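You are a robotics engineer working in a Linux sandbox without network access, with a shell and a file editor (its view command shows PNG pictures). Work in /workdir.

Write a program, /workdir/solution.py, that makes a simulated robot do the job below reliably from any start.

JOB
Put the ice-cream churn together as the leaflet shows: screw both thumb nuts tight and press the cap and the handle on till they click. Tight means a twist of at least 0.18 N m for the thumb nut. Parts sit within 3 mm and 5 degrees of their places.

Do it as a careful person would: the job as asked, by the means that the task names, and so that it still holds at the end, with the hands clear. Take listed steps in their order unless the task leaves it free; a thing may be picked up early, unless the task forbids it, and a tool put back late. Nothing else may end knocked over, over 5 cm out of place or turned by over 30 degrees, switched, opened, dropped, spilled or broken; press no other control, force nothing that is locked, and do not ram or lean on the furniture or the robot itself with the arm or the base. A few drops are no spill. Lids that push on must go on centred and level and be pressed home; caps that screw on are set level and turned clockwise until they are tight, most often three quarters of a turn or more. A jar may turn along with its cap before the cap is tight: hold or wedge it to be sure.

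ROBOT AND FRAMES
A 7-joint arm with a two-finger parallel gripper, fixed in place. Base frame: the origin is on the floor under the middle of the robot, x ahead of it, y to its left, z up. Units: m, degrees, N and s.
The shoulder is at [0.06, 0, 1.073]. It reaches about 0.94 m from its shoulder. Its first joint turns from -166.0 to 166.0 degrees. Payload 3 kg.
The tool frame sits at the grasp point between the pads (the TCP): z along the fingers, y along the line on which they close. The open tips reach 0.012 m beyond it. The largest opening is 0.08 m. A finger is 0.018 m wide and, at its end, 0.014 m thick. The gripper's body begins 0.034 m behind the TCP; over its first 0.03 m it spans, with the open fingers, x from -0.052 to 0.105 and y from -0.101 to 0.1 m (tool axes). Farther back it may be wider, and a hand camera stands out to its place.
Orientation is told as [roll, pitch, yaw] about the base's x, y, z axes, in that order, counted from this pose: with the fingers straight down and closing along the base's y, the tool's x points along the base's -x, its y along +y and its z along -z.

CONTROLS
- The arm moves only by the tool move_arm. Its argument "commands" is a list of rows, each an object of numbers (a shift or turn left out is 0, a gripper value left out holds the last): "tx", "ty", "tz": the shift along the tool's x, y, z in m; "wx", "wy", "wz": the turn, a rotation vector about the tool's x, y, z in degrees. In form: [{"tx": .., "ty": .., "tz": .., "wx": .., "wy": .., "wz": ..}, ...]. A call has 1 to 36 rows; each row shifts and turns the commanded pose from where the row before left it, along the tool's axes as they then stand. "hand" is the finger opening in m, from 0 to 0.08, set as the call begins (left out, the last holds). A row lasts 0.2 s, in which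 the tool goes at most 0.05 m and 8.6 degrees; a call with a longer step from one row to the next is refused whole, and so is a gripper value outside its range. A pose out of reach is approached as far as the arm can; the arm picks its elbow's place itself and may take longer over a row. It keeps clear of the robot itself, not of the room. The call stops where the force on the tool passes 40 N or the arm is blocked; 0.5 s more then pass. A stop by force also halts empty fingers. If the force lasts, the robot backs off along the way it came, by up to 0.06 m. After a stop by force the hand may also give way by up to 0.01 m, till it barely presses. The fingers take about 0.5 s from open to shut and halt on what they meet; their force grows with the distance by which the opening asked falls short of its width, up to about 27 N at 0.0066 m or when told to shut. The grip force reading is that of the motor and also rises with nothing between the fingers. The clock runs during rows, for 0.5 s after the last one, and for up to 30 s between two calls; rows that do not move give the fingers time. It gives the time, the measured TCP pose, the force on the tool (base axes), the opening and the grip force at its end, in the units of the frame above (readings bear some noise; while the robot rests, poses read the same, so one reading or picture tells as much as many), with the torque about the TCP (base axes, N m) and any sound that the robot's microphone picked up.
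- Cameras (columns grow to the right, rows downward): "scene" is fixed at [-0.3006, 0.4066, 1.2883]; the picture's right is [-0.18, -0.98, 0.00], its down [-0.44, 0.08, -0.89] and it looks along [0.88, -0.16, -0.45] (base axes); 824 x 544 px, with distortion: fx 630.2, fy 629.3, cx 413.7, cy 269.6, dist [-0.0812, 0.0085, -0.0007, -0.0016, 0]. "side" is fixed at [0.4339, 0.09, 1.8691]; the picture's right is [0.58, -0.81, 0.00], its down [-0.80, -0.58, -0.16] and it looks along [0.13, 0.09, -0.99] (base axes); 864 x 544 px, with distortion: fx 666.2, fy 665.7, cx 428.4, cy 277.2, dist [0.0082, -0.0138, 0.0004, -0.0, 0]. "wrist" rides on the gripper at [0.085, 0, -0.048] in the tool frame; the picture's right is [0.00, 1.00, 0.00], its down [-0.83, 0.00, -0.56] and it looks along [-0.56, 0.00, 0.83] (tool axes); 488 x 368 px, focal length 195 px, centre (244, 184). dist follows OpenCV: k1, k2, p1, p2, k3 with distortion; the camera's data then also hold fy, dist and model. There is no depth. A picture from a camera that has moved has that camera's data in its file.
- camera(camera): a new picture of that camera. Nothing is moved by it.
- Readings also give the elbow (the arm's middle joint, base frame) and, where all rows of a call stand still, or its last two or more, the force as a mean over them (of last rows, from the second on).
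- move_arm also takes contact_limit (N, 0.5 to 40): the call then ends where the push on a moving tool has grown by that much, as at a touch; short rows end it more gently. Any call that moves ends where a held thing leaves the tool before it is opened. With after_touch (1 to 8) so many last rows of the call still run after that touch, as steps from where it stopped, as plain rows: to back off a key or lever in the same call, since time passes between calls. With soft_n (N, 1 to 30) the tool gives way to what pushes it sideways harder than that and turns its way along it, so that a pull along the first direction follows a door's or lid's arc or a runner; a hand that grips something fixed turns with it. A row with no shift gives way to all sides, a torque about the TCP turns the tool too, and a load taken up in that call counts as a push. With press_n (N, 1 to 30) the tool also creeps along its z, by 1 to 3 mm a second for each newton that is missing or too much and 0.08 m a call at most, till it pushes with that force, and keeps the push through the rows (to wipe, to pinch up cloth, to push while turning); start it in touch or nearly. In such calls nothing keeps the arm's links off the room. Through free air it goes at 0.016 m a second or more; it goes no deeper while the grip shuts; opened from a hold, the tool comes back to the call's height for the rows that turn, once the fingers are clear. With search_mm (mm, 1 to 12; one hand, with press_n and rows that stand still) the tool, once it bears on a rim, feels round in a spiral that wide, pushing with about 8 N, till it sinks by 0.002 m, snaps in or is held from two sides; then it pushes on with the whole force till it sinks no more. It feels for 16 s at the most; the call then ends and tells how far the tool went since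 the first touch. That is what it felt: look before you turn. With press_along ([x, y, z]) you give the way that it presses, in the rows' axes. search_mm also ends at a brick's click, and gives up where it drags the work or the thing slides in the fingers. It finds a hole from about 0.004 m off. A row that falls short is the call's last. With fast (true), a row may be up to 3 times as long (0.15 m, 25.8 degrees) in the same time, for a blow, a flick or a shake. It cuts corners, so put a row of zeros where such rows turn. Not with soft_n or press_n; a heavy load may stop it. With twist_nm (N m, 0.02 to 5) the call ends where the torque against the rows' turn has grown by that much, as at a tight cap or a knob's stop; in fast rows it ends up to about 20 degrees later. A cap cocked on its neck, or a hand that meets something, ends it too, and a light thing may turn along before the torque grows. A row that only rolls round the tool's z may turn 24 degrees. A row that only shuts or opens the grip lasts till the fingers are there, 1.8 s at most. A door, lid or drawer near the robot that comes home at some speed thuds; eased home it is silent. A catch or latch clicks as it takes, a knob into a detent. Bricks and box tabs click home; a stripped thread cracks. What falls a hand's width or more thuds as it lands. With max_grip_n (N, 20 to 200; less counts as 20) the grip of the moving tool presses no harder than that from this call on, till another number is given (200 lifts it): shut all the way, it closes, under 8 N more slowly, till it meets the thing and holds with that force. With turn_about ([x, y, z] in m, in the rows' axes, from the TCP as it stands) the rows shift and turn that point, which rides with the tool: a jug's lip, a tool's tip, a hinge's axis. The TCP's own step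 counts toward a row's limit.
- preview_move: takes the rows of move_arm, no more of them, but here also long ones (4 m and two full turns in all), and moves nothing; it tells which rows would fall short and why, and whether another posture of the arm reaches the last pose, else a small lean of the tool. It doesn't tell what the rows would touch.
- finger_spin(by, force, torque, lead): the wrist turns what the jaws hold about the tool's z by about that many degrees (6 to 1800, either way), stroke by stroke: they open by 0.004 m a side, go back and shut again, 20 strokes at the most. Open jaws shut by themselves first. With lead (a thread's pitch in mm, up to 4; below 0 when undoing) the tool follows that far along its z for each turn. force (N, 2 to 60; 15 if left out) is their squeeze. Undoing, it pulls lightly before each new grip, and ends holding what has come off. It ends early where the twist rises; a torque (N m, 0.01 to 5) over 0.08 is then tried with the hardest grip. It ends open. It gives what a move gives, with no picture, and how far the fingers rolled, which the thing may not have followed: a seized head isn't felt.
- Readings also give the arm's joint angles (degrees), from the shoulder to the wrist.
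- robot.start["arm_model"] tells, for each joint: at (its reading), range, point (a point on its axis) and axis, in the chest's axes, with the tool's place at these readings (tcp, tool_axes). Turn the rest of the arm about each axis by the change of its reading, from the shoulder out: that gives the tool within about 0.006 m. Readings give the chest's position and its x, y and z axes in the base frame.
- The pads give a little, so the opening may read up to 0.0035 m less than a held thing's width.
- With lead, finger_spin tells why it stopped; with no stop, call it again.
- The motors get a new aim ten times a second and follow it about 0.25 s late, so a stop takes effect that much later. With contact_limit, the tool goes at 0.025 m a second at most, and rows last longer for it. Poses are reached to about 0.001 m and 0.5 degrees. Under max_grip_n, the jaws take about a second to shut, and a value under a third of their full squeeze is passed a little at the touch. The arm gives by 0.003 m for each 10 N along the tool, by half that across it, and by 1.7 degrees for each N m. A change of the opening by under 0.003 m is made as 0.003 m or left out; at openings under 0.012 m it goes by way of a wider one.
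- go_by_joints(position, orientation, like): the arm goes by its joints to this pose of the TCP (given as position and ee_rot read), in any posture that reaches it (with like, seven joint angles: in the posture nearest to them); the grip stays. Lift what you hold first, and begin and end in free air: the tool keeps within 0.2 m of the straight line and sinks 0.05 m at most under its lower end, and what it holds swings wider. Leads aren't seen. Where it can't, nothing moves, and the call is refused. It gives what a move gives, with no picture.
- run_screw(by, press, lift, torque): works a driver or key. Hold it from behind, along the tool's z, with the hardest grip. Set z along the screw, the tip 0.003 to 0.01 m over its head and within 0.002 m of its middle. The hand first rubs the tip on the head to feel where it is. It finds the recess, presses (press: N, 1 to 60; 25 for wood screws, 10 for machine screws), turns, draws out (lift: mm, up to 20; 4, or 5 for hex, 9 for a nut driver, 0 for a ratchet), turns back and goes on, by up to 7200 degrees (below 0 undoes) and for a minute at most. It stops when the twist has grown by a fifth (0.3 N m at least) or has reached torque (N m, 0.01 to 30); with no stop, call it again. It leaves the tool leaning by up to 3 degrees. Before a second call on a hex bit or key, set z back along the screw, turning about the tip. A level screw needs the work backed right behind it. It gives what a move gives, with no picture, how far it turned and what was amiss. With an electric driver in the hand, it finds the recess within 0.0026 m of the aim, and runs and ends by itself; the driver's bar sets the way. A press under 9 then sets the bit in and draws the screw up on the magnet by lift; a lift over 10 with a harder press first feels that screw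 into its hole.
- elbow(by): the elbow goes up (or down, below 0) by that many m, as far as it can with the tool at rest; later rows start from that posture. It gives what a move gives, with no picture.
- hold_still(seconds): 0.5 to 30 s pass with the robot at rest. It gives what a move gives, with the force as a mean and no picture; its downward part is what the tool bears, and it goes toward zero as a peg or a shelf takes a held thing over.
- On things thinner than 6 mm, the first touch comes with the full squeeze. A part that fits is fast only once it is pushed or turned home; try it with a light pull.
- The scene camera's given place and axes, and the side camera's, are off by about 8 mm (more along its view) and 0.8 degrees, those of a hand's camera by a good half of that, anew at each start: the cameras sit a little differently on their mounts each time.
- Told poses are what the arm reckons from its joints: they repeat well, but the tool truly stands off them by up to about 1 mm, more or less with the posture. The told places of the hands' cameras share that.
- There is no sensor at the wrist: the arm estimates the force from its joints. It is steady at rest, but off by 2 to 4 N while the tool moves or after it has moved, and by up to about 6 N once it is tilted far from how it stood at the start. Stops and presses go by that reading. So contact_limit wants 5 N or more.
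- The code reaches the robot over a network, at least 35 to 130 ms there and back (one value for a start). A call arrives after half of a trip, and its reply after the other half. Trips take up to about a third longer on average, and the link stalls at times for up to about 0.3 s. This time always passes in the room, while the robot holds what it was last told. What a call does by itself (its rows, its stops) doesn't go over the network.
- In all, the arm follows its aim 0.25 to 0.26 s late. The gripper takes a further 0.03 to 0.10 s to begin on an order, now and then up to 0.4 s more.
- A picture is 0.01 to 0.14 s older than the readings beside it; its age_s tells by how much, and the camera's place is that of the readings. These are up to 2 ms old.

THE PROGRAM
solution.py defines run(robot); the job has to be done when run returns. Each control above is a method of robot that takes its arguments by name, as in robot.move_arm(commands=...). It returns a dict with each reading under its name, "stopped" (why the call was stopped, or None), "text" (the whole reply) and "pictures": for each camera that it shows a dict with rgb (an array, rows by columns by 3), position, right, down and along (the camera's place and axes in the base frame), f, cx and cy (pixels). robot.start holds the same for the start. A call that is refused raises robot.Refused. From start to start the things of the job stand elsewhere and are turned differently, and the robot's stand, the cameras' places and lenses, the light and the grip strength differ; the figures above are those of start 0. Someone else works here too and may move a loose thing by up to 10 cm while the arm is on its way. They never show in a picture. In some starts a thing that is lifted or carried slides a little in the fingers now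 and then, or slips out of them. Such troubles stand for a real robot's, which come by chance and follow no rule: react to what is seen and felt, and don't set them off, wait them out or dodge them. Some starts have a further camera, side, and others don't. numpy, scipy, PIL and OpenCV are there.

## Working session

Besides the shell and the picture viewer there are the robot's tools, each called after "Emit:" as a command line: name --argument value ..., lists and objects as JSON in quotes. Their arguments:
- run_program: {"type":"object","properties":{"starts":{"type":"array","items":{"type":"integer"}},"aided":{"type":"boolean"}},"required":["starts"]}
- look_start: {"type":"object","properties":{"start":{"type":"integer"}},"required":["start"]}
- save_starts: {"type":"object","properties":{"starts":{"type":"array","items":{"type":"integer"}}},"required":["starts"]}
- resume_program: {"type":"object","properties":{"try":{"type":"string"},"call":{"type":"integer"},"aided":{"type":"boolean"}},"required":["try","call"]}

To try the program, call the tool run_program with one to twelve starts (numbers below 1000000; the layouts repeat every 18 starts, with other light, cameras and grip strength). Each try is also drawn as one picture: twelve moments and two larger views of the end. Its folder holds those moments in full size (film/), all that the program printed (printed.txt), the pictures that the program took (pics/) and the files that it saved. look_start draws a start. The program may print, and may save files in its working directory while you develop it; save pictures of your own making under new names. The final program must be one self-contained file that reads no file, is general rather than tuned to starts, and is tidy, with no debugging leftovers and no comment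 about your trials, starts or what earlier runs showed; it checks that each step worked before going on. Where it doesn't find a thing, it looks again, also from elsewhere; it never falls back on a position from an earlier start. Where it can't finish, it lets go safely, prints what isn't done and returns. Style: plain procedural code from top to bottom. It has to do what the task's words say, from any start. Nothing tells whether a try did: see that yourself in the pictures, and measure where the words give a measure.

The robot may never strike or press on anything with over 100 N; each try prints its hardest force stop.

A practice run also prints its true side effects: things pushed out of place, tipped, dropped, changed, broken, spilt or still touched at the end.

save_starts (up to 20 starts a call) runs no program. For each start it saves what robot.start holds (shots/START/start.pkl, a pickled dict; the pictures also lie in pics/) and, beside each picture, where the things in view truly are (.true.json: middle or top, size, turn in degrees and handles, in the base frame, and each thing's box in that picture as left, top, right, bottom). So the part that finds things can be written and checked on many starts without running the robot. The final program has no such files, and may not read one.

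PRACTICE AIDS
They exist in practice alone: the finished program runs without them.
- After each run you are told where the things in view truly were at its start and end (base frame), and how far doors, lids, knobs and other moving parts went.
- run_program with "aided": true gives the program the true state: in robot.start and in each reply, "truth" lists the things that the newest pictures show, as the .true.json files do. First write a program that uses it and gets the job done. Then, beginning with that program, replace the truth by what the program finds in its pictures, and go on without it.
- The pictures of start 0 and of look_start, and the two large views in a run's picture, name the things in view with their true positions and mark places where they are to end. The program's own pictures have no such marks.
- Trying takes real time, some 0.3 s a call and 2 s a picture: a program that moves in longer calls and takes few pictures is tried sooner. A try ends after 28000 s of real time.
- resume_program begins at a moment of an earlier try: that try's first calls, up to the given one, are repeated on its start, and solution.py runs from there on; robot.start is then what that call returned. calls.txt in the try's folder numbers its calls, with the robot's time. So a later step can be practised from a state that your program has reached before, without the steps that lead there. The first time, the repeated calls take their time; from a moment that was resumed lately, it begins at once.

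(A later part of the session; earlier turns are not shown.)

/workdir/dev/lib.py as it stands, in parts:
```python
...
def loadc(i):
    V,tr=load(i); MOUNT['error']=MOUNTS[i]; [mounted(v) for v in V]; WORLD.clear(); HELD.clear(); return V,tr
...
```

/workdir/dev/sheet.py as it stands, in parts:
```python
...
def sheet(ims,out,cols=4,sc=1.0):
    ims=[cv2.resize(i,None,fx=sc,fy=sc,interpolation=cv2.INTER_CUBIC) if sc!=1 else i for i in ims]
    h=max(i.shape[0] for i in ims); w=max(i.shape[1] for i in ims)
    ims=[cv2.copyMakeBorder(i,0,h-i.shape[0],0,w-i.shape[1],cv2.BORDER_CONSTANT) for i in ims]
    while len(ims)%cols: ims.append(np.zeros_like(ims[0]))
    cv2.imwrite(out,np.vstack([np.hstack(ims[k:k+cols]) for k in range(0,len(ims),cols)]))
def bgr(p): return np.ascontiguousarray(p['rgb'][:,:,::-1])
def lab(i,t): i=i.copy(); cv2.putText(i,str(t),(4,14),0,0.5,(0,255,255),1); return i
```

```bash
cd /workdir; cat dev/x0.py dev/x1.py dev/e4.py dev/lib.py dev/t_find.py dev/t_cal.py dev/pv.py dev/t_plan.py
```

```text
# ---- dev helpers
import pickle, os, time
np.set_printoptions(precision=2,suppress=True,linewidth=170)
NAMES={'churn tub':'tub','churn can':'can','churn dasher':'dasher','can lid':'lid','churn bridge':'bridge','white bush':'bush','red crank':'crank','thumb nut':'nut','shaft cap':'cap','crank handle':'handle','crank board':'wide board','dasher board':'narrow board','leaflet':'leaflet'}
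PICS=[]; TRUTH={}
def snap(robot):
    note(robot.hold_still(seconds=0.5))
    r=robot.camera(camera="wrist"); p=r["pictures"]["wrist"]
    PICS.append(dict(pic=p,tool=NOW['tool'].copy(),width=NOW['width'],truth=r.get('truth'),world={k:v.copy() for k,v in WORLD.items()},held=dict(HELD),mount=MOUNT['error'].copy()))
    TRUTH['last']=r.get('truth') or []
    return make_view(p, NOW["tool"], NOW["width"])
def tru(kind): return [(t['centre'],t['yaw'],t['tilt']) for t in TRUTH['last'] if NAMES.get(t['name'])==kind]
def save(tag):
    pickle.dump(dict(WORLD=WORLD,HELD=HELD,ROOM=ROOM,MOUNT=MOUNT,ARM=ARM,NOW={k:v for k,v in NOW.items() if k!='reply'}),open('state_%s.pkl'%tag,'wb')); pickle.dump(PICS,open('pics.pkl','wb'))
    print('saved',tag,'t=',NOW['reply']['time'])
def restore(robot,path):
    for k,v in pickle.load(open(path,'rb')).items(): globals()[k].update(v)
    note(robot.hold_still(seconds=0.5))
def show(tag=''):
    r=NOW['reply']; extra=[l for l in r['text'].split('\n') if not l.startswith(('time','position','ee_rot','wrist_force','torque','gripper_','joint angles','elbow','chest','truth','joints allow','stopped in','mean f'))]
    print(tag,'t%.1f'%r['time'],NOW['tool'][:3,3]*1000,r['ee_rot'],'F',r['wrist_force'],'M',r['torque'],'w%.1f g%.0f'%(r['gripper_width']*1000,r['gripper_force']),(r['stopped'] or '')[:60],extra)
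def desc(T): return '%s tilt %.1f hd %.1f yaw %.1f'%(T[:3,3]*1000,angle(T[:3,2],UP),heading(T[:3,2]),heading(T[:3,0]))
def rel(name): return desc(inv(WORLD['tub'])@WORLD[name])
def from_truth(t):
    k=NAMES[t['name']]; R=about(UP,t['yaw'])
    if 'board' in k: return pose(R,t['centre'][:2]+[0.74])
    return pose(R,np.array(t['centre'])-R@SHAPES[k]['middle'])
def measure(robot,name,distance=0.08,freedom=ANY_WAY,n=2,spans=(6,4,2.5,1.5,1.5)):
    V=[]
    for i in range(n): V.append(look_at(robot,middle_of(name),distance,V,name))
    WORLD[name],s=fit(kind_of(name),WORLD[name],V,spans,freedom,neighbours(name))
    print('measured',name,'%.2f'%s,desc(WORLD[name]),'mid',middle_of(name)*1000,tru(kind_of(name)))
    return V
def xpick(robot,name,G,width,lift=0.04):
    set_hand(robot,width); travel(robot,back(G,0.05)); print('gap %.1f'%(1000*hand_gap(G,width,obstacles())))
    go(robot,back(G,0.02),0.005,contact_limit=8); go(robot,G,0.002,contact_limit=8); show('down'); print(' err',(NOW['tool'][:3,3]-G[:3,3])*1000)
    note(robot.move_arm(commands=[{}],hand=0.0)); show('shut')
    HELD[name]=inv(NOW['tool'])@WORLD[name]; HELD[name][1,3]+=(inv(G)@NOW['tool'])[1,3]
    go(robot,shifted(G,UP*lift),0.005); v=snap(robot); show('lifted'); inhand(name,v)
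def inhand(name,v,others=()):
    E=NOW['tool']@HELD[name]; T,s=fit(kind_of(name),E,[v],(3,2,1.5,1.5),others=others)
    print(' in hand %.2f'%s,'d(tool)',(apply(inv(NOW['tool'])@T,SHAPES[kind_of(name)]['middle'])-apply(HELD[name],SHAPES[kind_of(name)]['middle']))*1000,'rot',np.degrees(Rotation.from_matrix(T[:3,:3]@E[:3,:3].T).as_rotvec())@NOW['tool'][:3,:3],'mid',apply(T,SHAPES[kind_of(name)]['middle'])*1000,tru(kind_of(name)))
def xlower(robot,name,goal,above,beyond=0.003,limit=6):
    hand=goal@inv(HELD[name])
    travel(robot,shifted(hand,UP*(above+0.04))); go(robot,shifted(hand,UP*above),0.005); v=snap(robot); show('hover'); print(' err',(NOW['tool'][:3,3]-hand[:3,3]-UP*above)*1000); inhand(name,v)
    ok=move(robot,shifted(hand,-UP*beyond),0.001,contact_limit=limit); show('lowered'); print(' left',(NOW['tool'][:3,3]-hand[:3,3])*1000); v=snap(robot); inhand(name,v)
    return hand
def xrelease(robot,name,width):
    WORLD[name]=NOW['tool']@HELD.pop(name); set_hand(robot,width); show('open'); go(robot,back(NOW['tool'],0.06),0.01); set_hand(robot,0.08)
def xfetch(robot,name,p,rise,steep=None):
    g=WORLD['tub']@pose(p=p); goals=[spun(g,a) for a in range(0,360,30)] if name!='crank' else [g]
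    P=plan_move(name,goals,rise,GRIPS[kind_of(name)][3] if steep is None else steep)
    xpick(robot,name,P['take'],P['opening']); return P

def run(robot):
    try: xrun(robot)
    finally: save('end')
def run(robot):
    learn_arm(robot.start); print(os.getcwd(), os.path.exists('/workdir/NOTES.md'))
    tr=list(robot.start['truth'])
    t=[t for t in tr if t['name']=='churn tub'][0]
    h=t['yaw']+90; B=pose(about(UP,t['yaw']),t['centre'][:2]+[0.74])
    move(robot,pose(NOW['tool'][:3,:3],[*NOW['tool'][:2,3],1.15]))
    V=[]
    for (u,v,z,yaw,lean) in ((0,-.02,.29,-90,0),(0,-.02,.29,-30,0),(0,-.02,.29,30,0),(0,-.02,.29,90,0),(0,-.02,.29,160,0),(-.07,0,.27,60,25),(.07,0,.27,-60,25),(-.09,-.06,.27,-55,-22),(.09,-.06,.27,55,-22),(.3,-.12,.31,0,5),(-.3,-.12,.31,0,5)):
        T=pose(hand_axes(h+yaw,lean),apply(B,[u,v,z])); by_joints(robot,T,posture(T)); V.append(snap(robot)); tr+=TRUTH['last']
    print(mount_from_features(V,matched_features(V))); [mounted(v) for v in V]
    T,s=fit('tub',B,V[:9],freedom=UPRIGHT); WORLD['tub']=mount_from_tub(V[:9],T); print(desc(WORLD['tub']))
    seen={(NAMES[t['name']],tuple(t['centre'])):t for t in tr}; n=0
    for (k,c),t in seen.items():
        if k=='leaflet':
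            L=pose(about(UP,t['yaw']),t['centre'][:2]+[0.74]); g=lattice([-.21,0],[.21,1],.01)
            ROOM['clutter']=apply(L,np.c_[g[:,0],-.096+.193*g[:,1],.265*g[:,1]])
        elif k=='nut': n+=1; WORLD['nut %d'%n]=from_truth(t)
        elif k!='tub': WORLD[k]=from_truth(t)
    u=np.array([1,-1,0])/2**.5; ROOM['walls']=[(WORLD['tub'][:3,3]+0.57*u,-u)]
    print(list(WORLD)); save('a')
    # can
    measure(robot,'can',0.13,UPRIGHT)
    C=WORLD['can']; ty=heading(WORLD['tub'][:3,0]); R=hand_axes(ty)
    G=pose(R,C[:3,3]+0.102*UP-R[:,1]*0.0467*-1)
    set_hand(robot,0.025); travel(robot,back(G,0.05)); print('gap',hand_gap(G,0.025,obstacles()))
    go(robot,G,0.002,contact_limit=8); show('down')
    note(robot.move_arm(commands=[{}],hand=0.0)); show('shut')
    HELD['can']=inv(NOW['tool'])@C
    go(robot,back(G,0.06),0.01); v=snap(robot); show('lifted')
    T,s=fit('can',NOW['tool']@HELD['can'],[v]); print('in hand',s,desc(T),'expected',desc(NOW['tool']@HELD['can']),tru('can'))
    HELD['can']=inv(NOW['tool'])@T
    save('b')
    goal=pose(C[:3,:3],apply(WORLD['tub'],[0,0,0.014]))
    hand=goal@inv(HELD['can'])
    travel(robot,shifted(hand,UP*0.18)); go(robot,shifted(hand,UP*0.015),0.01); v=snap(robot); show('hover')
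    T,s=fit('can',NOW['tool']@HELD['can'],[v],others=[('tub',WORLD['tub'])]); print('in hand',s,desc(T),'expected',desc(NOW['tool']@HELD['can']),tru('can'))
    save('c')
    note(robot.move_arm(commands=[{}]*5,press_n=8,search_mm=4)); show('search'); print(hand[:3,3]*1000)
    snap(robot); print(tru('can'),tru('tub'))
    set_hand(robot,0.02); show('open'); WORLD['can']=NOW['tool']@HELD.pop('can')
    go(robot,shifted(NOW['tool'],UP*0.1)); set_hand(robot,0.08)
    measure(robot,'can',0.13,UPRIGHT); print(rel('can'),tru('tub'))
    save('d')
import pickle
PICS=[]
def snap(robot,tag):
    note(robot.hold_still(seconds=0.5))
    r=robot.camera(camera='wrist'); p=r['pictures']['wrist']
    PICS.append(dict(tag=tag,pic=p,pos=NOW['tool'][:3,3].copy(),R=NOW['tool'][:3,:3].copy(),truth=r.get('truth'),width=NOW['width'],q=NOW['joints']))
def jgo(robot,p,R,tag):
    T=pose(R,p); q=posture(T)
    if q is None: print('no ik',tag); return
    if not by_joints(robot,T,q): print('failed',tag,NOW['reply']['stopped'])
    snap(robot,tag)
def run(robot):
    learn_arm(robot.start)
    c=robot.start['pictures']['scene']; aim=c['position']+c['along']*(0.75-c['position'][2])/c['along'][2]
    az=bearing(aim); print('az',az)
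    move(robot,pose(NOW['tool'][:3,:3],[*NOW['tool'][:2,3],1.15]))
    jgo(robot,[0.06+0.4*np.cos(np.radians(az)),0.4*np.sin(np.radians(az)),1.15],hand_axes(az),'first')
    t=[t for t in PICS[0]['truth']+robot.start['truth'] if t['name']=='churn tub'][0]
    h=t['yaw']+90; B=pose(about(UP,t['yaw']),t['centre'][:2]+[0.74])
    for (u,v,z,yaw,lean) in ((0,-.02,.29,-90,0),(0,-.02,.29,-45,0),(0,-.02,.29,0,0),(0,-.02,.29,45,0),(0,-.02,.29,90,0),(0,-.02,.29,160,0),(-.07,0,.27,60,25),(.07,0,.27,-60,25),(-.09,-.06,.27,-55,-22),(.09,-.06,.27,55,-22)):
        jgo(robot,apply(B,[u,v,z]),hand_axes(h+yaw,lean),'cal')
    for (u,v,z,yaw,lean) in ((.3,-.12,.31,0,5),(.24,-.02,.31,-90,5),(0,-.12,.33,0,10),(-.3,-.12,.31,0,5),(-.24,-.02,.31,90,5)):
        jgo(robot,apply(B,[u,v,z]),hand_axes(h+yaw,lean),'survey')
    pickle.dump(dict(pics=PICS,start={k:v for k,v in robot.start.items() if k!='pictures'}),open('pics.pkl','wb'))
    T=NOW['tool'].copy()
    if STEPTEST:
      for d in ([.0003,0,0],[.0003,0,0],[-.0003,0,0],[0,.0002,0],[0,.0005,0],[0,0,-.0005],[0,0,-0.05],[0,0,0],[0.03,0,0],[0,0,0]):
        T=shifted(T,d); move(robot,T); e=NOW['tool'][:3,3]-T[:3,3]; f=NOW['reply']['wrist_force']; note(robot.hold_still(seconds=0.5)); print(d,np.round(e*1000,2),np.round((NOW['tool'][:3,3]-T[:3,3])*1000,2),NOW['reply']['ee_rot'],f,NOW['reply']['wrist_force'])
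STEPTEST=0
import sys,glob,json,pickle,time; sys.path.insert(0,'/workdir/dev')
from sheet import *
for _f in sorted(glob.glob('/workdir/src/*.py')): exec(compile(open(_f).read(),_f,'exec'),globals())
np.set_printoptions(precision=2,suppress=True,linewidth=170)
NAMES={'churn tub':'tub','churn can':'can','churn dasher':'dasher','can lid':'lid','churn bridge':'bridge','white bush':'bush','red crank':'crank','thumb nut':'nut','shaft cap':'cap','crank handle':'handle','crank board':'wide board','dasher board':'narrow board','leaflet':'leaflet'}
SURVEYS={int(f.split('start')[1].split('/')[0]):f for f in sorted(glob.glob('/workdir/runs/00[67]_start*/pics.pkl'))}
def load(i):
    D=pickle.load(open(SURVEYS[i],'rb')); MOUNT['error']=np.eye(4); learn_arm(D['start'])
    V=[dict(make_view(q['pic'],pose(q['R'],q['pos']),q['width']),tag=q['tag']) for q in D['pics']]
    tr={}
    for q in D['pics']:
        for t in q['truth']: tr[(NAMES[t['name']],tuple(t['centre']))]=t
    return V,[(k[0],t) for k,t in tr.items()]
def draw(items,view,size=300,pad=1.3,others=(),whole=False):
    uv=np.vstack([project(view,apply(T,seen_edges(k,T,view,others)[0])) for k,T in items]+[np.zeros((0,2))])
    if whole:
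        im=cv2.resize(bgr(view),None,fx=whole,fy=whole,interpolation=cv2.INTER_CUBIC); uv=(uv+.5)*whole-.5
    else:
        b=project(view,apply(items[0][1],SHAPES[items[0][0]]['cloud']))
        c=(b.min(0)+b.max(0))/2; r=min(250,(b.max(0)-b.min(0)).max()/2*pad)
        k=size/(2*r); A=np.array([[k,0,size/2-k*c[0]],[0,k,size/2-k*c[1]]])
        im=cv2.warpAffine(bgr(view),A,(size,size),flags=cv2.INTER_CUBIC); uv=uv@A[:,:2].T+A[:,2]
    for u in uv: cv2.circle(im,(int(round(u[0])),int(round(u[1]))),1 if not whole else 0,(255,0,255),-1)
    return im
MOUNTS=pickle.load(open('/workdir/dev/mounts.pkl','rb'))
def loadc(i):
    V,tr=load(i); MOUNT['error']=MOUNTS[i]; [mounted(v) for v in V]; WORLD.clear(); HELD.clear(); return V,tr
def from_truth(k,t):
    R=about(UP,t['yaw'])
    if 'board' in k: return pose(R,t['centre'][:2]+[0.74])
    return pose(R,np.array(t['centre'])-R@SHAPES[k]['middle'])
def desc(T): return '%s tilt %.1f hd %.1f yaw %.1f'%(T[:3,3]*1000,angle(T[:3,2],UP),heading(T[:3,2]),heading(T[:3,0]))
from lib import *
ids=[int(a) for a in sys.argv[1:]] or list(SURVEYS)
for i in ids:
    V,tr=loadc(i); t0=time.time()
    ROOM['tint']=np.median([np.median(tints(v)[v['free']],0) for v in V],0)
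    tub=from_truth('tub',[t for k,t in tr if k=='tub'][0])
    def rep(k,C):
        cs=[np.array(t['centre']) for kk,t in tr if kk==k] or [tub[:3,3]]
        print('  %-12s'%k,' | '.join('%.2f e%.0f y%.0f'%(s,1000*min(norm((apply(T,SHAPES[k]['middle'])-c)[:2]) for c in cs),heading(T[:3,0])) for s,T in C),[(t['yaw'],t['tilt']) for kk,t in tr if kk==k],'%.1fs'%(time.time()-t0))
    print(i)
    M=chart(V[:1],pose(p=[.5,.35,.74]),(.4,.5)); rep('tub',candidates(M,'tub',[about(UP,a) for a in range(0,180,10)],3,0))
    WORLD['tub']=tub
    M=chart(V,tub,(.7,.55))
    Z=lambda r:[about(UP,a) for a in r]
    rep('bench',candidates(M,'bench',Z(np.arange(-16,16.1,1)),2,0))
    rep('leaflet',candidates(M,'leaflet',[R@about(X,-36) for R in Z(range(-36,37,3))],3,0))
    for b in BOARDS: rep(b,candidates(M,b,Z(range(-24,25,3)),3,0))
    for k,turns in (('can',Z([0])),('lid',Z([0])),('dasher',Z(range(0,180,10))),('bridge',Z(range(0,180,6))),('crank',Z(range(0,360,15))),('bush',Z([0])),('handle',[R@about(Y,86) for R in Z(range(0,360,30))]),('cap',Z([0])),('nut',Z([0]))):
        rep(k,candidates(M,k,turns,4 if k=='nut' else 3))
from lib import *
ims=[];M={}
for i in SURVEYS:
    V,tr=load(i); t0=time.time()
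    t=[t for k,t in tr if k=='tub'][0]; T0=pose(about(UP,t['yaw']),t['centre'][:2]+[0.74])
    cal=[v for v in V if v['tag']=='cal']
    pairs=matched_features(V); n=mount_from_features(V,pairs); [mounted(v) for v in V]
    E1=MOUNT['error'].copy(); T,s=fit('tub',T0,cal,freedom=UPRIGHT); t1=time.time()
    T2=mount_from_tub(cal,T); E2=MOUNT['error'].copy(); T2,s2=fit('tub',T2,cal,(1.5,),freedom=UPRIGHT); [mounted(v) for v in V]
    Rt=cal[0]['tool'][:3,:3].T@cal[0]['told'][:3,:3]
    f=lambda E:np.r_[Rt@E[:3,3]*1000,np.degrees(Rotation.from_matrix(E[:3,:3]).as_rotvec())]
    print(i,n,'sift',f(E1),'tub-sift',f(E2)-f(E1),'err',(T[:3,3]-T0[:3,3])*1000,(T2[:3,3]-T0[:3,3])*1000,'%.2f %.2f'%(s,s2),'%.1fs %.1fs'%(t1-t0,time.time()-t1))
    M[i]=E2
    v=V[5]; im=bgr(v); e=cv2.Canny(np.uint8(v['free'])*255,50,100); im[e>0]=(255,0,255); ims.append(im[220:])
sheet(ims,'/workdir/v/t.png',3); pickle.dump(M,open('/workdir/dev/mounts.pkl','wb'))
# pv.py run idx... : show the program's own pictures with the believed poses drawn in
from lib import *
import glob
run=glob.glob('/workdir/runs/%s*'%sys.argv[1])[0]
P=pickle.load(open(run+'/pics.pkl','rb')); print(len(P))
plain='-p' in sys.argv; idx=[int(a) for a in sys.argv[2:] if a!='-p'] or range(len(P))
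ims=[]
for i in idx:
    q=P[i]; MOUNT['error']=q['mount']; v=make_view(q['pic'],q['tool'],q['width'])
    W=dict(q['world']); W.update({k:q['tool']@g for k,g in q['held'].items()})
    items=[(kind_of(k),T) for k,T in W.items()]
    ims.append(lab(draw([] if plain else items,v,others=items,whole=2 if len(idx)<=4 else 1),i))
sheet(ims,'/workdir/v/t.png',2 if len(idx)<=4 else 4)
from lib import *
S=pickle.load(open('/workdir/runs/012_start7/state_i.pkl','rb'))
for k,v in S.items(): globals()[k].update(v)
def desc(T): return '%s ztilt %.0f yaw %.0f camz %.2f'%(T[:3,3]*1000,angle(-T[:3,2],UP),heading(T[:3,1])-90,T[2,0])
B=WORLD['tub']
for name,p,rise in (('nut 1',[.098,0,.1637],.03),('nut 2',[-.098,0,.1637],.03),('bush',[0,0,.1533],.06),('crank',[0,0,.175],.04),('cap',[0,0,.194],.02),('handle',[.061,0,.185],.03)):
    g=B@pose(p=p); goals=[spun(g,a) for a in range(0,360,30)] if name!='crank' else [g]
    if name=='handle': WORLD[name]=pose(about(UP,27)@about(Y,86),[0.694,0.029,0.762])@pose(p=-SHAPES['handle']['middle'])
    t0=time.time(); r=plan_move(name,goals,rise,GRIPS[kind_of(name)][3])
    print(name,'%.1fs'%(time.time()-t0),r and (desc(r['take']),r['opening'],desc(r['goal']@inv(r['grip'])),r['release'],r['grip'][:3,3]*1000))
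    WORLD[name]=g
```

View /workdir/start0/pics/000_scene.png

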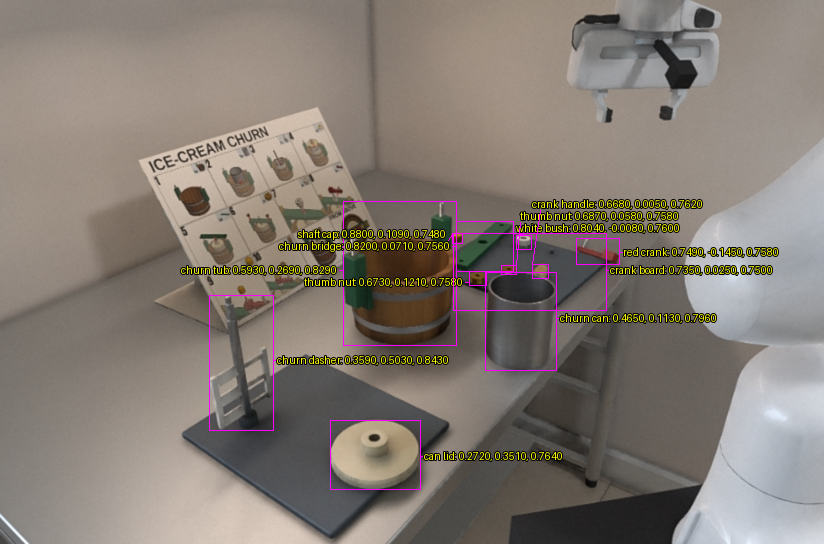

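```bash
cd /workdir; cat tab.py; python3 tab.py | cut -c1-260; cat dev/x2.py dev/x3.py; cat dev/sheet.py
```

```text
import json,glob,pickle,numpy as np
T={}
for i in range(18):
    d={}
    for f in glob.glob(f'shots/{i}/pics/*.true.json'):
        for t in json.load(open(f))['things']:
            d[(t['name'],tuple(t['centre']))]=t
    T[i]=d
names=sorted({k[0] for d in T.values() for k in d})
for n in names:
    print(n)
    for i in T:
        for k,t in T[i].items():
            if k[0]==n: print('  ',i,t['centre'],t['size'] if i==0 else '',t['yaw'],t['tilt'],t['foot_top_z'],'r=%.2f'%np.hypot(t['centre'][0]-.06,t['centre'][1]),{a:b for a,b in t.items() if a not in('name','centre','size','yaw','tilt','foot_top_z','box')} or '')
for i in range(18):
    s=pickle.load(open(f'shots/{i}/start.pkl','rb')); print(i,s['position'],s['ee_rot'],s['joint angles'],s['chest position'],s['pictures']['wrist']['f'],s['pictures']['wrist']['rgb'].shape,s['pictures']['wrist'].get('dist'))
can lid
   0 [0.272, 0.351, 0.764] [0.105, 0.105, 0.029] 12.0 0 [0.75, 0.779] r=0.41 
   1 [0.361, 0.432, 0.764]  32.0 0 [0.75, 0.779] r=0.53 
   2 [0.155, 0.609, 0.761]  -8.0 8 [0.738, 0.784] r=0.62 
   3 [0.525, 0.541, 0.762]  -33.0 8 [0.738, 0.785] r=0.71 
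   4 [0.043, 0.519, 0.761]  49.0 7 [0.739, 0.782] r=0.52 
   5 [0.143, 0.501, 0.763]  -122.0 9 [0.738, 0.787] r=0.51 
   6 [0.189, 0.579, 0.764]  -141.0 0 [0.75, 0.779] r=0.59 
   7 [0.261, 0.423, 0.764]  -113.0 0 [0.75, 0.779] r=0.47 
   8 [0.314, 0.262, 0.754]  141.0 0 [0.74, 0.769] r=0.36 
   9 [0.196, 0.619, 0.761]  -45.0 7 [0.739, 0.782] r=0.63 
   10 [0.163, 0.513, 0.76]  128.0 6 [0.738, 0.783] r=0.52 
   11 [0.31, 0.207, 0.754]  -159.0 0 [0.74, 0.769] r=0.32 
   12 [0.085, 0.474, 0.761]  -140.0 7 [0.738, 0.784] r=0.47 
   13 [0.16, 0.479, 0.762]  -116.0 8 [0.738, 0.785] r=0.49 
   14 [0.239, 0.294, 0.761]  56.0 16 [0.73, 0.792] r=0.34 
   15 [0.161, 0.623, 0.762]  164.0 9 [0.738, 0.787] r=0.63 
   16 [0.235, 0.411, 0.764]  -153.0 0 [0.75, 0.779] r=0.45 
   17 [0.177, 0.524, 0.764]  11.0 11 [0.736, 0.792] r=0.54 
churn bridge
   0 [0.82, 0.071, 0.756] [0.226, 0.038, 0.012] 141.0 0 [0.75, 0.762] r=0.76 
   1 [0.906, 0.114, 0.756]  -21.0 0 [0.75, 0.762] r=0.85 
   2 [0.774, 0.265, 0.756]  -47.0 0 [0.75, 0.762] r=0.76 
   3 [0.793, 0.206, 0.756]  -122.0 0 [0.75, 0.762] r=0.76 
   4 [0.689, 0.192, 0.756]  -60.0 0 [0.75, 0.762] r=0.66 
   5 [0.739, 0.166, 0.756]  -45.0 0 [0.75, 0.762] r=0.70 
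   6 [0.841, 0.192, 0.746]  -141.0 0 [0.74, 0.752] r=0.80 
   7 [0.846, 0.244, 0.753]  21.0 4 [0.74, 0.766] r=0.82 
   8 [0.821, 0.187, 0.753]  51.0 4 [0.74, 0.766] r=0.78 
   9 [0.774, 0.202, 0.756]  -45.0 0 [0.75, 0.762] r=0.74 
   10 [0.778, 0.23, 0.756]  -115.0 0 [0.75, 0.762] r=0.75 
   11 [0.753, 0.184, 0.746]  119.0 0 [0.74, 0.752] r=0.72 
   12 [0.844, 0.158, 0.746]  123.0 0 [0.74, 0.752] r=0.80 
   13 [0.829, 0.071, 0.753]  176.0 4 [0.74, 0.766] r=0.77 
   14 [0.797, 0.141, 0.756]  -39.0 0 [0.75, 0.762] r=0.75 
   15 [0.868, 0.326, 0.746]  125.0 0 [0.74, 0.752] r=0.87 
   16 [0.742, -0.108, 0.746]  21.0 0 [0.74, 0.752] r=0.69 
   17 [0.737, 0.192, 0.756]  -69.0 0 [0.75, 0.762] r=0.70 
churn can
   0 [0.465, 0.113, 0.796] [0.096, 0.096, 0.112] 50.0 0 [0.74, 0.852] r=0.42 
   1 [0.457, 0.203, 0.796]  -146.0 0 [0.74, 0.852] r=0.45 
   2 [0.316, 0.39, 0.796]  -143.0 0 [0.74, 0.852] r=0.47 
   3 [0.506, 0.15, 0.796]  -133.0 0 [0.74, 0.852] r=0.47 
   4 [0.215, 0.418, 0.806]  109.0 0 [0.75, 0.862] r=0.45 
   5 [0.308, 0.402, 0.806]  -42.0 0 [0.75, 0.862] r=0.47 
   6 [0.369, 0.372, 0.796]  169.0 0 [0.74, 0.852] r=0.48 
   7 [0.465, 0.214, 0.796]  94.0 0 [0.74, 0.852] r=0.46 
   8 [0.466, 0.573, 0.796]  132.0 0 [0.74, 0.852] r=0.70 
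   9 [0.383, 0.296, 0.796]  23.0 0 [0.74, 0.852] r=0.44 
   10 [0.27, 0.407, 0.806]  101.0 0 [0.75, 0.862] r=0.46 
   11 [0.265, 0.39, 0.806]  -42.0 0 [0.75, 0.862] r=0.44 
   12 [0.213, 0.266, 0.803]  49.0 11 [0.736, 0.871] r=0.31 
   13 [0.303, 0.233, 0.802]  55.0 8 [0.739, 0.865] r=0.34 
   14 [0.455, 0.502, 0.802]  -45.0 8 [0.739, 0.865] r=0.64 
   15 [0.281, 0.543, 0.806]  52.0 0 [0.75, 0.862] r=0.59 
   16 [0.309, 0.221, 0.796]  -114.0 0 [0.74, 0.852] r=0.33 
   17 [0.282, 0.334, 0.806]  -10.0 0 [0.75, 0.862] r=0.40 
churn dasher
   0 [0.359, 0.503, 0.843] [0.085, 0.012, 0.185] -47.0 0 [0.75, 0.935] r=0.59 
   1 [0.371, 0.582, 0.843]  -46.0 0 [0.75, 0.935] r=0.66 
   2 [0.337, 0.667, 0.843]  -52.0 0 [0.75, 0.935] r=0.72 
   3 [0.394, 0.556, 0.843]  -39.0 0 [0.75, 0.935] r=0.65 
   4 [0.224, 0.587, 0.843]  -40.0 0 [0.75, 0.935] r=0.61 
   5 [0.289, 0.591, 0.843]  -38.0 0 [0.75, 0.935] r=0.63 
   6 [0.315, 0.723, 0.843]  -49.0 0 [0.75, 0.935] r=0.77 
   7 [0.345, 0.633, 0.843]  -48.0 0 [0.75, 0.935] r=0.69 
   8 [0.313, 0.545, 0.843]  -47.0 0 [0.75, 0.935] r=0.60 
   9 [0.336, 0.634, 0.843]  -39.0 0 [0.75, 0.935] r=0.69 
   10 [0.36, 0.598, 0.843]  -44.0 0 [0.75, 0.935] r=0.67 
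   11 [0.246, 0.514, 0.843]  -42.0 0 [0.75, 0.935] r=0.55 
   12 [0.271, 0.536, 0.843]  -50.0 0 [0.75, 0.935] r=0.58 
   13 [0.298, 0.5, 0.843]  -44.0 0 [0.75, 0.935] r=0.55 
   14 [0.346, 0.505, 0.843]  -54.0 0 [0.75, 0.935] r=0.58 
   15 [0.301, 0.673, 0.843]  -38.0 0 [0.75, 0.935] r=0.71 
   16 [0.266, 0.542, 0.843]  -49.0 0 [0.75, 0.935] r=0.58 
   17 [0.316, 0.57, 0.843]  -44.0 0 [0.75, 0.935] r=0.62 
churn tub
   0 [0.593, 0.269, 0.829] [0.22, 0.174, 0.178] -52.0 0 [0.74, 0.918] r=0.60 
   1 [0.581, 0.334, 0.829]  -51.0 0 [0.74, 0.918] r=0.62 
   2 [0.559, 0.469, 0.829]  -48.0 0 [0.74, 0.918] r=0.68 
   3 [0.607, 0.279, 0.829]  -50.0 0 [0.74, 0.918] r=0.61 
   4 [0.478, 0.341, 0.829]  -51.0 0 [0.74, 0.918] r=0.54 
   5 [0.541, 0.335, 0.829]  -46.0 0 [0.74, 0.918] r=0.59 
   6 [0.552, 0.487, 0.829]  -40.0 0 [0.74, 0.918] r=0.69 
   7 [0.562, 0.396, 0.829]  -54.0 0 [0.74, 0.918] r=0.64 
   8 [0.545, 0.344, 0.829]  -48.0 0 [0.74, 0.918] r=0.59 
   9 [0.562, 0.382, 0.829]  -56.0 0 [0.74, 0.918] r=0.63 
   10 [0.567, 0.389, 0.829]  -48.0 0 [0.74, 0.918] r=0.64 
   11 [0.486, 0.314, 0.829]  -43.0 0 [0.74, 0.918] r=0.53 
   12 [0.509, 0.31, 0.829]  -47.0 0 [0.74, 0.918] r=0.55 
   13 [0.509, 0.289, 0.829]  -47.0 0 [0.74, 0.918] r=0.53 
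   14 [0.549, 0.274, 0.829]  -52.0 0 [0.74, 0.918] r=0.56 
   15 [0.545, 0.43, 0.829]  -41.0 0 [0.74, 0.918] r=0.65 
   16 [0.461, 0.311, 0.829]  -48.0 0 [0.74, 0.918] r=0.51 
   17 [0.534, 0.353, 0.829]  -44.0 0 [0.74, 0.918] r=0.59 
crank board
   0 [0.735, 0.025, 0.75] [0.24, 0.26, 0.02] -49.0 0 [0.74, 0.76] r=0.68 
   6 [0.672, 0.24, 0.75]  -45.0 0 [0.74, 0.76] r=0.66 
   12 [0.636, 0.064, 0.75]  -45.0 0 [0.74, 0.76] r=0.58 
   16 [0.636, 0.064, 0.75]  -45.0 0 [0.74, 0.76] r=0.58 
   17 [0.667, 0.098, 0.75]  -51.0 0 [0.74, 0.76] r=0.61 
crank handle
   0 [0.668, 0.005, 0.762] [0.026, 0.026, 0.044] -34.0 86 [0.748, 0.776] r=0.61 
   1 [0.838, -0.045, 0.752]  -119.0 86 [0.735, 0.768] r=0.78 
   2 [0.602, 0.161, 0.762]  -119.0 86 [0.745, 0.778] r=0.57 
   3 [0.874, 0.173, 0.757]  13.0 68 [0.735, 0.778] r=0.83 
   4 [0.47, 0.007, 0.752]  -169.0 86 [0.732, 0.771] r=0.41 
   5 [0.827, 0.15, 0.756]  17.0 103 [0.739, 0.774] r=0.78 
   6 [0.642, 0.106, 0.762]  80.0 86 [0.745, 0.778] r=0.59 
   7 [0.694, 0.029, 0.762]  27.0 86 [0.745, 0.778] r=0.63 
   8 [0.445, 0.126, 0.752]  -32.0 86 [0.735, 0.768] r=0.41 
   9 [0.552, 0.175, 0.752]  -14.0 86 [0.735, 0.768] r=0.52 
   10 [0.743, -0.034, 0.762]  50.0 86 [0.745, 0.778] r=0.68 
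   11 [0.58, 0.186, 0.762]  -134.0 86 [0.745, 0.778] r=0.55 
   12 [0.415, 0.061, 0.752]  -83.0 86 [0.735, 0.768] r=0.36 
   13 [0.461, 0.022, 0.752]  -179.0 86 [0.735, 0.768] r=0.40 
   14 [0.785, -0.019, 0.762]  114.0 86 [0.745, 0.778] r=0.73 
   15 [0.79, 0.277, 0.762]  -16.0 86 [0.745, 0.778] r=0.78 
   16 [0.676, 0.242, 0.752]  -91.0 86 [0.735, 0.768] r=0.66 
   17 [0.844, 0.033, 0.752]  -180.0 86 [0.732, 0.771] r=0.78 
dasher board
   4 [0.21, 0.501, 0.752]  -40.0 0 [0.74, 0.764] r=0.52 
   7 [0.32, 0.55, 0.752]  -48.0 0 [0.74, 0.764] r=0.61 
   9 [0.324, 0.547, 0.752]  -39.0 0 [0.74, 0.764] r=0.61 
   11 [0.229, 0.428, 0.752]  -42.0 0 [0.74, 0.764] r=0.46 
   13 [0.279, 0.415, 0.752]  -44.0 0 [0.74, 0.764] r=0.47 
   15 [0.29, 0.586, 0.752]  -38.0 0 [0.74, 0.764] r=0.63 
   17 [0.297, 0.485, 0.752]  -44.0 0 [0.74, 0.764] r=0.54 
leaflet
   11 [0.708, 0.523, 0.873]  -54.0 0 [0.74, 1.005] r=0.83 
red crank
   0 [0.749, -0.145, 0.758] [0.083, 0.024, 0.03] 33.0 34 [0.738, 0.779] r=0.70 
   1 [0.701, 0.018, 0.765]  -136.0 0 [0.75, 0.78] r=0.64 
   2 [0.655, 0.092, 0.765]  -87.0 0 [0.75, 0.78] r=0.60 
   3 [0.82, 0.101, 0.765]  4.0 0 [0.75, 0.78] r=0.77 
   4 [0.272, 0.274, 0.755]  135.0 0 [0.74, 0.77] r=0.35 
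   5 [0.631, -0.003, 0.765]  139.0 0 [0.75, 0.78] r=0.57 
   6 [0.467, 0.278, 0.755]  -35.0 0 [0.74, 0.77] r=0.49 
   7 [0.585, 0.141, 0.765]  46.0 0 [0.75, 0.78] r=0.54 
   8 [0.765, 0.313, 0.755]  -47.0 0 [0.74, 0.77] r=0.77 
   9 [0.765, -0.056, 0.755]  90.0 0 [0.74, 0.77] r=0.71 
   10 [0.543, 0.132, 0.755]  56.0 0 [0.74, 0.77] r=0.50 
   11 [0.426, 0.081, 0.755]  -83.0 0 [0.74, 0.77] r=0.37 
   12 [0.578, -0.101, 0.755]  -47.0 0 [0.74, 0.77] r=0.53 
   13 [0.704, -0.102, 0.765]  131.0 0 [0.75, 0.78] r=0.65 
   14 [0.75, -0.115, 0.76]  101.0 7 [0.74, 0.78] r=0.70 
   15 [0.595, 0.159, 0.765]  -171.0 0 [0.75, 0.78] r=0.56 
   16 [0.393, 0.148, 0.755]  35.0 0 [0.74, 0.77] r=0.36 
   17 [0.578, -0.017, 0.763]  63.0 11 [0.74, 0.786] r=0.52 
shaft cap
   0 [0.88, 0.109, 0.748] [0.02, 0.02, 0.017] -40.0 0 [0.74, 0.757] r=0.83 
   1 [0.589, 0.145, 0.748]  162.0 0 [0.74, 0.757] r=0.55 
   2 [0.667, 0.281, 0.758]  61.0 0 [0.75, 0.767] r=0.67 
   3 [0.773, -0.098, 0.758]  55.0 0 [0.75, 0.767] r=0.72 
   4 [0.516, -0.069, 0.75]  -55.0 86 [0.736, 0.764] r=0.46 
   5 [0.491, 0.066, 0.748]  165.0 0 [0.74, 0.757] r=0.44 
   6 [0.621, 0.153, 0.758]  26.0 0 [0.75, 0.767] r=0.58 
   7 [0.764, -0.002, 0.748]  79.0 0 [0.74, 0.757] r=0.70 
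   8 [0.575, -0.038, 0.748]  -119.0 180 [0.74, 0.757] r=0.52 
   9 [0.429, 0.187, 0.748]  -92.0 0 [0.74, 0.757] r=0.41 
   10 [0.773, 0.022, 0.758]  67.0 0 [0.75, 0.767] r=0.71 
   11 [0.709, -0.103, 0.748]  -113.0 0 [0.74, 0.757] r=0.66 
   12 [0.421, 0.112, 0.748]  48.0 0 [0.74, 0.757] r=0.38 
   13 [0.501, 0.045, 0.748]  -19.0 0 [0.74, 0.757] r=0.44 
   14 [0.559, -0.01, 0.748]  -172.0 0 [0.74, 0.757] r=0.50 
   15 [0.742, 0.083, 0.758]  108.0 0 [0.75, 0.767] r=0.69 
   16 [0.59, 0.018, 0.758]  -110.0 0 [0.75, 0.767] r=0.53 
   17 [0.829, 0.089, 0.758]  -49.0 0 [0.75, 0.767] r=0.77 
thumb nut
   0 [0.687, 0.058, 0.758] [0.028, 0.028, 0.016] -90.0 0 [0.75, 0.766] r=0.63 
   0 [0.673, 0.121, 0.758] [0.028, 0.028, 0.016] -165.0 0 [0.75, 0.766] r=0.62 
   1 [0.678, 0.218, 0.752]  15.0 47 [0.732, 0.772] r=0.66 
   1 [0.513, 0.129, 0.748]  148.0 0 [0.74, 0.756] r=0.47 
   2 [0.501, 0.228, 0.748]  28.0 0 [0.74, 0.756] r=0.50 
   2 [0.55, 0.186, 0.758]  -77.0 0 [0.75, 0.766] r=0.52 
   3 [0.929, 0.153, 0.748]  -167.0 0 [0.74, 0.756] r=0.88 
   3 [0.83, -0.066, 0.753]  51.0 54 [0.734, 0.771] r=0.77 
   4 [0.462, 0.144, 0.75]  83.0 16 [0.737, 0.763] r=0.43 
   4 [0.4, 0.051, 0.748]  -72.0 0 [0.74, 0.756] r=0.34 
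   5 [0.724, -0.033, 0.75]  -56.0 16 [0.738, 0.762] r=0.66 
   5 [0.607, 0.09, 0.758]  138.0 0 [0.75, 0.766] r=0.55 
   6 [0.676, 0.14, 0.758]  167.0 0 [0.75, 0.766] r=0.63 
   6 [0.585, 0.272, 0.758]  57.0 0 [0.75, 0.766] r=0.59 
   7 [0.686, 0.266, 0.758]  -165.0 0 [0.75, 0.766] r=0.68 
   7 [0.766, 0.309, 0.748]  -67.0 0 [0.74, 0.756] r=0.77 
   8 [0.516, 0.155, 0.754]  43.0 90 [0.735, 0.774] r=0.48 
   8 [0.629, -0.046, 0.758]  111.0 0 [0.75, 0.766] r=0.57 
   9 [0.865, 0.211, 0.748]  168.0 0 [0.74, 0.756] r=0.83 
   9 [0.486, 0.163, 0.748]  -76.0 0 [0.74, 0.756] r=0.46 
   10 [0.436, 0.197, 0.748]  103.0 0 [0.74, 0.756] r=0.42 
   10 [0.656, 0.012, 0.758]  36.0 0 [0.75, 0.766] r=0.60 
   11 [0.494, -0.032, 0.75]  134.0 15 [0.738, 0.762] r=0.44 
   11 [0.776, -0.005, 0.748]  -33.0 0 [0.74, 0.756] r=0.72 
   12 [0.299, 0.182, 0.748]  170.0 0 [0.74, 0.756] r=0.30 
   12 [0.757, -0.005, 0.754]  43.0 90 [0.74, 0.769] r=0.70 
   13 [0.716, 0.233, 0.748]  -49.0 0 [0.74, 0.756] r=0.70 
   13 [0.373, 0.139, 0.748]  -103.0 0 [0.74, 0.756] r=0.34 
   14 [0.357, 0.231, 0.748]  -68.0 0 [0.74, 0.756] r=0.38 
   14 [0.725, 0.009, 0.758]  162.0 0 [0.75, 0.766] r=0.67 
   15 [0.752, 0.239, 0.758]  -57.0 0 [0.75, 0.766] r=0.73 
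   15 [0.627, 0.051, 0.748]  55.0 0 [0.74, 0.756] r=0.57 
   16 [0.638, -0.059, 0.758]  37.0 0 [0.75, 0.766] r=0.58 
   16 [0.786, 0.153, 0.748]  162.0 0 [0.74, 0.756] r=0.74 
   17 [0.768, -0.04, 0.748]  -133.0 0 [0.74, 0.756] r=0.71 
   17 [0.608, -0.054, 0.752]  -41.0 36 [0.735, 0.768] r=0.55 
white bush
   0 [0.804, -0.008, 0.76] [0.028, 0.028, 0.021] -49.0 0 [0.75, 0.771] r=0.74 
   1 [0.813, 0.071, 0.76]  -45.0 0 [0.75, 0.771] r=0.76 
   2 [0.774, 0.17, 0.76]  -47.0 0 [0.75, 0.771] r=0.73 
   3 [0.849, 0.035, 0.76]  -45.0 0 [0.75, 0.771] r=0.79 
   4 [0.672, 0.071, 0.76]  -45.0 0 [0.75, 0.771] r=0.62 
   5 [0.742, 0.071, 0.76]  -45.0 0 [0.75, 0.771] r=0.69 
   6 [0.743, 0.212, 0.76]  -45.0 0 [0.75, 0.771] r=0.72 
   7 [0.778, 0.106, 0.76]  -45.0 0 [0.75, 0.771] r=0.73 
   8 [0.731, 0.075, 0.76]  -44.0 0 [0.75, 0.771] r=0.68 
   9 [0.778, 0.106, 0.76]  -45.0 0 [0.75, 0.771] r=0.73 
   10 [0.784, 0.108, 0.76]  -35.0 0 [0.75, 0.771] r=0.73 
   11 [0.683, 0.029, 0.76]  -42.0 0 [0.75, 0.771] r=0.62 
   12 [0.707, 0.035, 0.76]  -45.0 0 [0.75, 0.771] r=0.65 
   13 [0.729, -0.021, 0.76]  -48.0 0 [0.75, 0.771] r=0.67 
   14 [0.778, 0.035, 0.76]  -45.0 0 [0.75, 0.771] r=0.72 
   15 [0.778, 0.177, 0.76]  -45.0 0 [0.75, 0.771] r=0.74 
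   16 [0.707, 0.035, 0.76]  -45.0 0 [0.75, 0.771] r=0.65 
   17 [0.734, 0.063, 0.76]  -51.0 0 [0.75, 0.771] r=0.68 
0 [0.4968, -0.0448, 1.091] [0.0, 0.0, 0.0] [-3.5, -19.7, -2.1, 136.6, -0.8, 63.1, -5.1] [0.0, 0.0001, 1.0728] 195.2 (368, 488, 3) None
1 [0.3853, -0.1215, 1.0662] [-0.1, 0.0, -0.1] [-19.1, -36.2, -1.3, 153.6, -0.9, 62.5, -19.6] [0.0001, 0.0001, 1.073] 195.2 (368, 488, 3) None
2 [0.4927, -0.0967, 1.0589] [0.0, 0.0, 0.0] [-5.0, -17.2, -7.2, 139.1, -2.5, 58.1, -10.6] [0.0, -0.0001, 1.0732] 195.2 (368, 488, 3) None
3 [0.425, -0.105, 1.0849] [0.0, 0.0, 0.0] [-15.0, -30.4, -1.0, 146.6, -0.5, 63.8, -15.6] [-0.0001, 0.0001, 1.0729] 195.2 (368, 488, 3) None
4 [0.3209, 0.3313, 1.1113] [0.0, 0.0, 0.0] [63.6, -24.2, -10.5, 137.2, -4.6, 66.7, 55.8] [-0.0001, 0.0001, 1.0731] 195.2 (368, 488, 3) None
5 [0.3597, 0.2259, 1.1087] [0.0, -0.1, 0.0] [40.6, -32.4, -3.1, 144.5, -1.8, 67.8, 38.6] [0.0001, 0.0001, 1.0731] 195.2 (368, 488, 3) None
6 [0.3808, 0.3015, 1.0767] [0.0, -0.3, 0.1] [42.0, -18.8, 1.2, 138.1, 0.2, 60.6, 43.0] [0.0, 0.0001, 1.0728] 195.2 (368, 488, 3) None
7 [0.1415, 0.4187, 1.0733] [0.0, -0.1, 0.0] [77.5, -21.0, 1.4, 140.5, 0.5, 60.4, 78.5] [-0.0001, -0.0, 1.0732] 195.2 (368, 488, 3) None
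8 [0.3904, 0.1275, 1.12] [0.0, 0.0, 0.0] [19.4, -36.9, 1.5, 146.1, 1.0, 70.8, 20.2] [0.0, 0.0001, 1.0732] 195.2 (368, 488, 3) None
9 [0.2978, 0.4466, 1.1195] [0.0, 0.0, 0.0] [61.4, -9.1, 0.5, 121.7, 0.1, 67.4, 61.9] [-0.0002, -0.0, 1.0731] 195.2 (368, 488, 3) None
10 [0.3977, 0.1726, 1.0739] [0.0, 0.0, 0.0] [24.8, -30.0, 2.1, 148.0, 1.2, 62.1, 26.1] [0.0001, 0.0001, 1.0731] 195.2 (368, 488, 3) None
11 [0.3556, 0.4325, 1.0283] [0.0, 0.0, 0.0] [55.4, -1.3, 0.2, 126.8, 0.0, 54.5, 55.6] [-0.0, 0.0001, 1.073] 195.2 (368, 488, 3) None
12 [0.4036, 0.0024, 1.0263] [0.0, 0.0, 0.0] [0.3, -34.0, 0.1, 158.3, 0.1, 55.7, 0.3] [0.0001, -0.0001, 1.0729] 195.2 (368, 488, 3) None
13 [0.2712, 0.4024, 1.131] [0.0, 0.0, 0.0] [77.4, -19.0, -13.5, 129.4, -4.7, 69.2, 66.2] [-0.0, -0.0, 1.0729] 195.2 (368, 488, 3) None
14 [0.4517, -0.1447, 1.0791] [0.0, 0.0, 0.0] [-15.8, -23.1, -4.2, 141.4, -1.9, 61.6, -18.7] [0.0001, -0.0, 1.073] 195.2 (368, 488, 3) None
15 [0.3563, 0.4314, 1.0461] [0.0, 0.0, 0.0] [55.3, -2.6, 0.2, 125.5, 0.0, 57.1, 55.5] [0.0002, 0.0, 1.0729] 195.2 (368, 488, 3) None
16 [0.414, 0.0772, 1.0414] [0.0, 0.0, 0.0] [12.1, -31.3, 0.2, 153.9, 0.1, 57.4, 12.2] [-0.0001, 0.0002, 1.073] 195.2 (368, 488, 3) None
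17 [0.4837, 0.2029, 1.0301] [0.0, 0.0, 0.0] [25.6, -10.4, 0.0, 136.9, 0.0, 53.5, 25.6] [-0.0001, -0.0, 1.0728] 195.2 (368, 488, 3) None
def xrun(robot):
    restore(robot,'/workdir/runs/021_start7/state_t.pkl')
    measure(robot,'crank',0.08,ANY_WAY); print(rel('crank'))
    WORLD['handle']=pose(about(UP,27)@about(Y,86),[0.694,0.029,0.762])@pose(p=-SHAPES['handle']['middle'])
    V=measure(robot,'handle',0.06,ANY_WAY)
    T=WORLD['handle']; m=SHAPES['handle']['middle']; print('flipped',fit('handle',T@pose(p=m)@pose(about(X,180))@pose(p=-m),V)[1])
    g=WORLD['crank']@pose(p=[PIN_X,0,0.0096]); g=pose(np.eye(3),g[:3,3])
    P=plan_move('handle',[spun(g,a) for a in range(0,360,30)],0.03,75); xpick(robot,'handle',P['take'],P['opening'])
    h=xlower(robot,'handle',P['goal'],0.026,0.002); save('u')
    for f in (8,14,20,28):
        r=note(robot.move_arm(commands=[{}]*8,press_n=f,press_along=(-UP@NOW['tool'][:3,:3]).tolist())); show('press %d'%f); snap(robot); print(tru('handle'),tru('crank'))
        if 'snap' in r['text']: print(r.keys()); break
    xrelease(robot,'handle',P['release']); measure(robot,'handle',0.06,ANY_WAY); print(rel('handle')); save('v')
    measure(robot,'crank',0.08,ANY_WAY); print(rel('crank'))
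def run(robot):
    restore(robot,'/workdir/runs/013_start7/state_k.pkl')
    print([robot.hold_still(seconds=0.5)['torque'][2] for i in range(10)])
    for tq in (0.25,0.3,0.35,0.4,0.5,0.7):
        r=note(robot.finger_spin(by=90,force=60,torque=tq,lead=1.25)); snap(robot)
        print(tq,r['time'],r['fingers rolled'],r['strokes'],r['stopped'],r['text'].split('\n')[15:],tru('nut')[0],tru('tub')[0][:2])
    for tq in (0.15,0.2,0.25,0.3,0.4,0.5):
        note(robot.move_arm(commands=[{}],hand=0.04)); T=NOW['tool'].copy(); go(robot,pose(hand_axes(130),T[:3,3]))
        note(robot.move_arm(commands=[{}],hand=0.0))
        r=note(robot.move_arm(commands=[dict(wz=3)]*14,twist_nm=tq)); snap(robot)
        print('man',tq,r['ee_rot'],r['torque'],r['gripper_width'],(r['stopped'] or '')[:70],tru('nut')[0],tru('tub')[0][:2])
import pickle,sys,cv2,numpy as np
def sheet(ims,out,cols=4,sc=1.0):
    ims=[cv2.resize(i,None,fx=sc,fy=sc,interpolation=cv2.INTER_CUBIC) if sc!=1 else i for i in ims]
    h=max(i.shape[0] for i in ims); w=max(i.shape[1] for i in ims)
    ims=[cv2.copyMakeBorder(i,0,h-i.shape[0],0,w-i.shape[1],cv2.BORDER_CONSTANT) for i in ims]
    while len(ims)%cols: ims.append(np.zeros_like(ims[0]))
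    cv2.imwrite(out,np.vstack([np.hstack(ims[k:k+cols]) for k in range(0,len(ims),cols)]))
def bgr(p): return np.ascontiguousarray(p['rgb'][:,:,::-1])
def lab(i,t): i=i.copy(); cv2.putText(i,str(t),(4,14),0,0.5,(0,255,255),1); return i
```

```bash
cd /workdir/dev; cat > t_show.py <<'E'
from lib import *
i=int(sys.argv[1]); V,tr=loadc(i)
sheet([lab(bgr(v),n) for n,v in enumerate(V) if n in (0,1,3,6,7,9,11,12,13,14,15,10)],'/workdir/v/t.png',4)
E
python3 t_show.py 8
```

```text
(no output)
```

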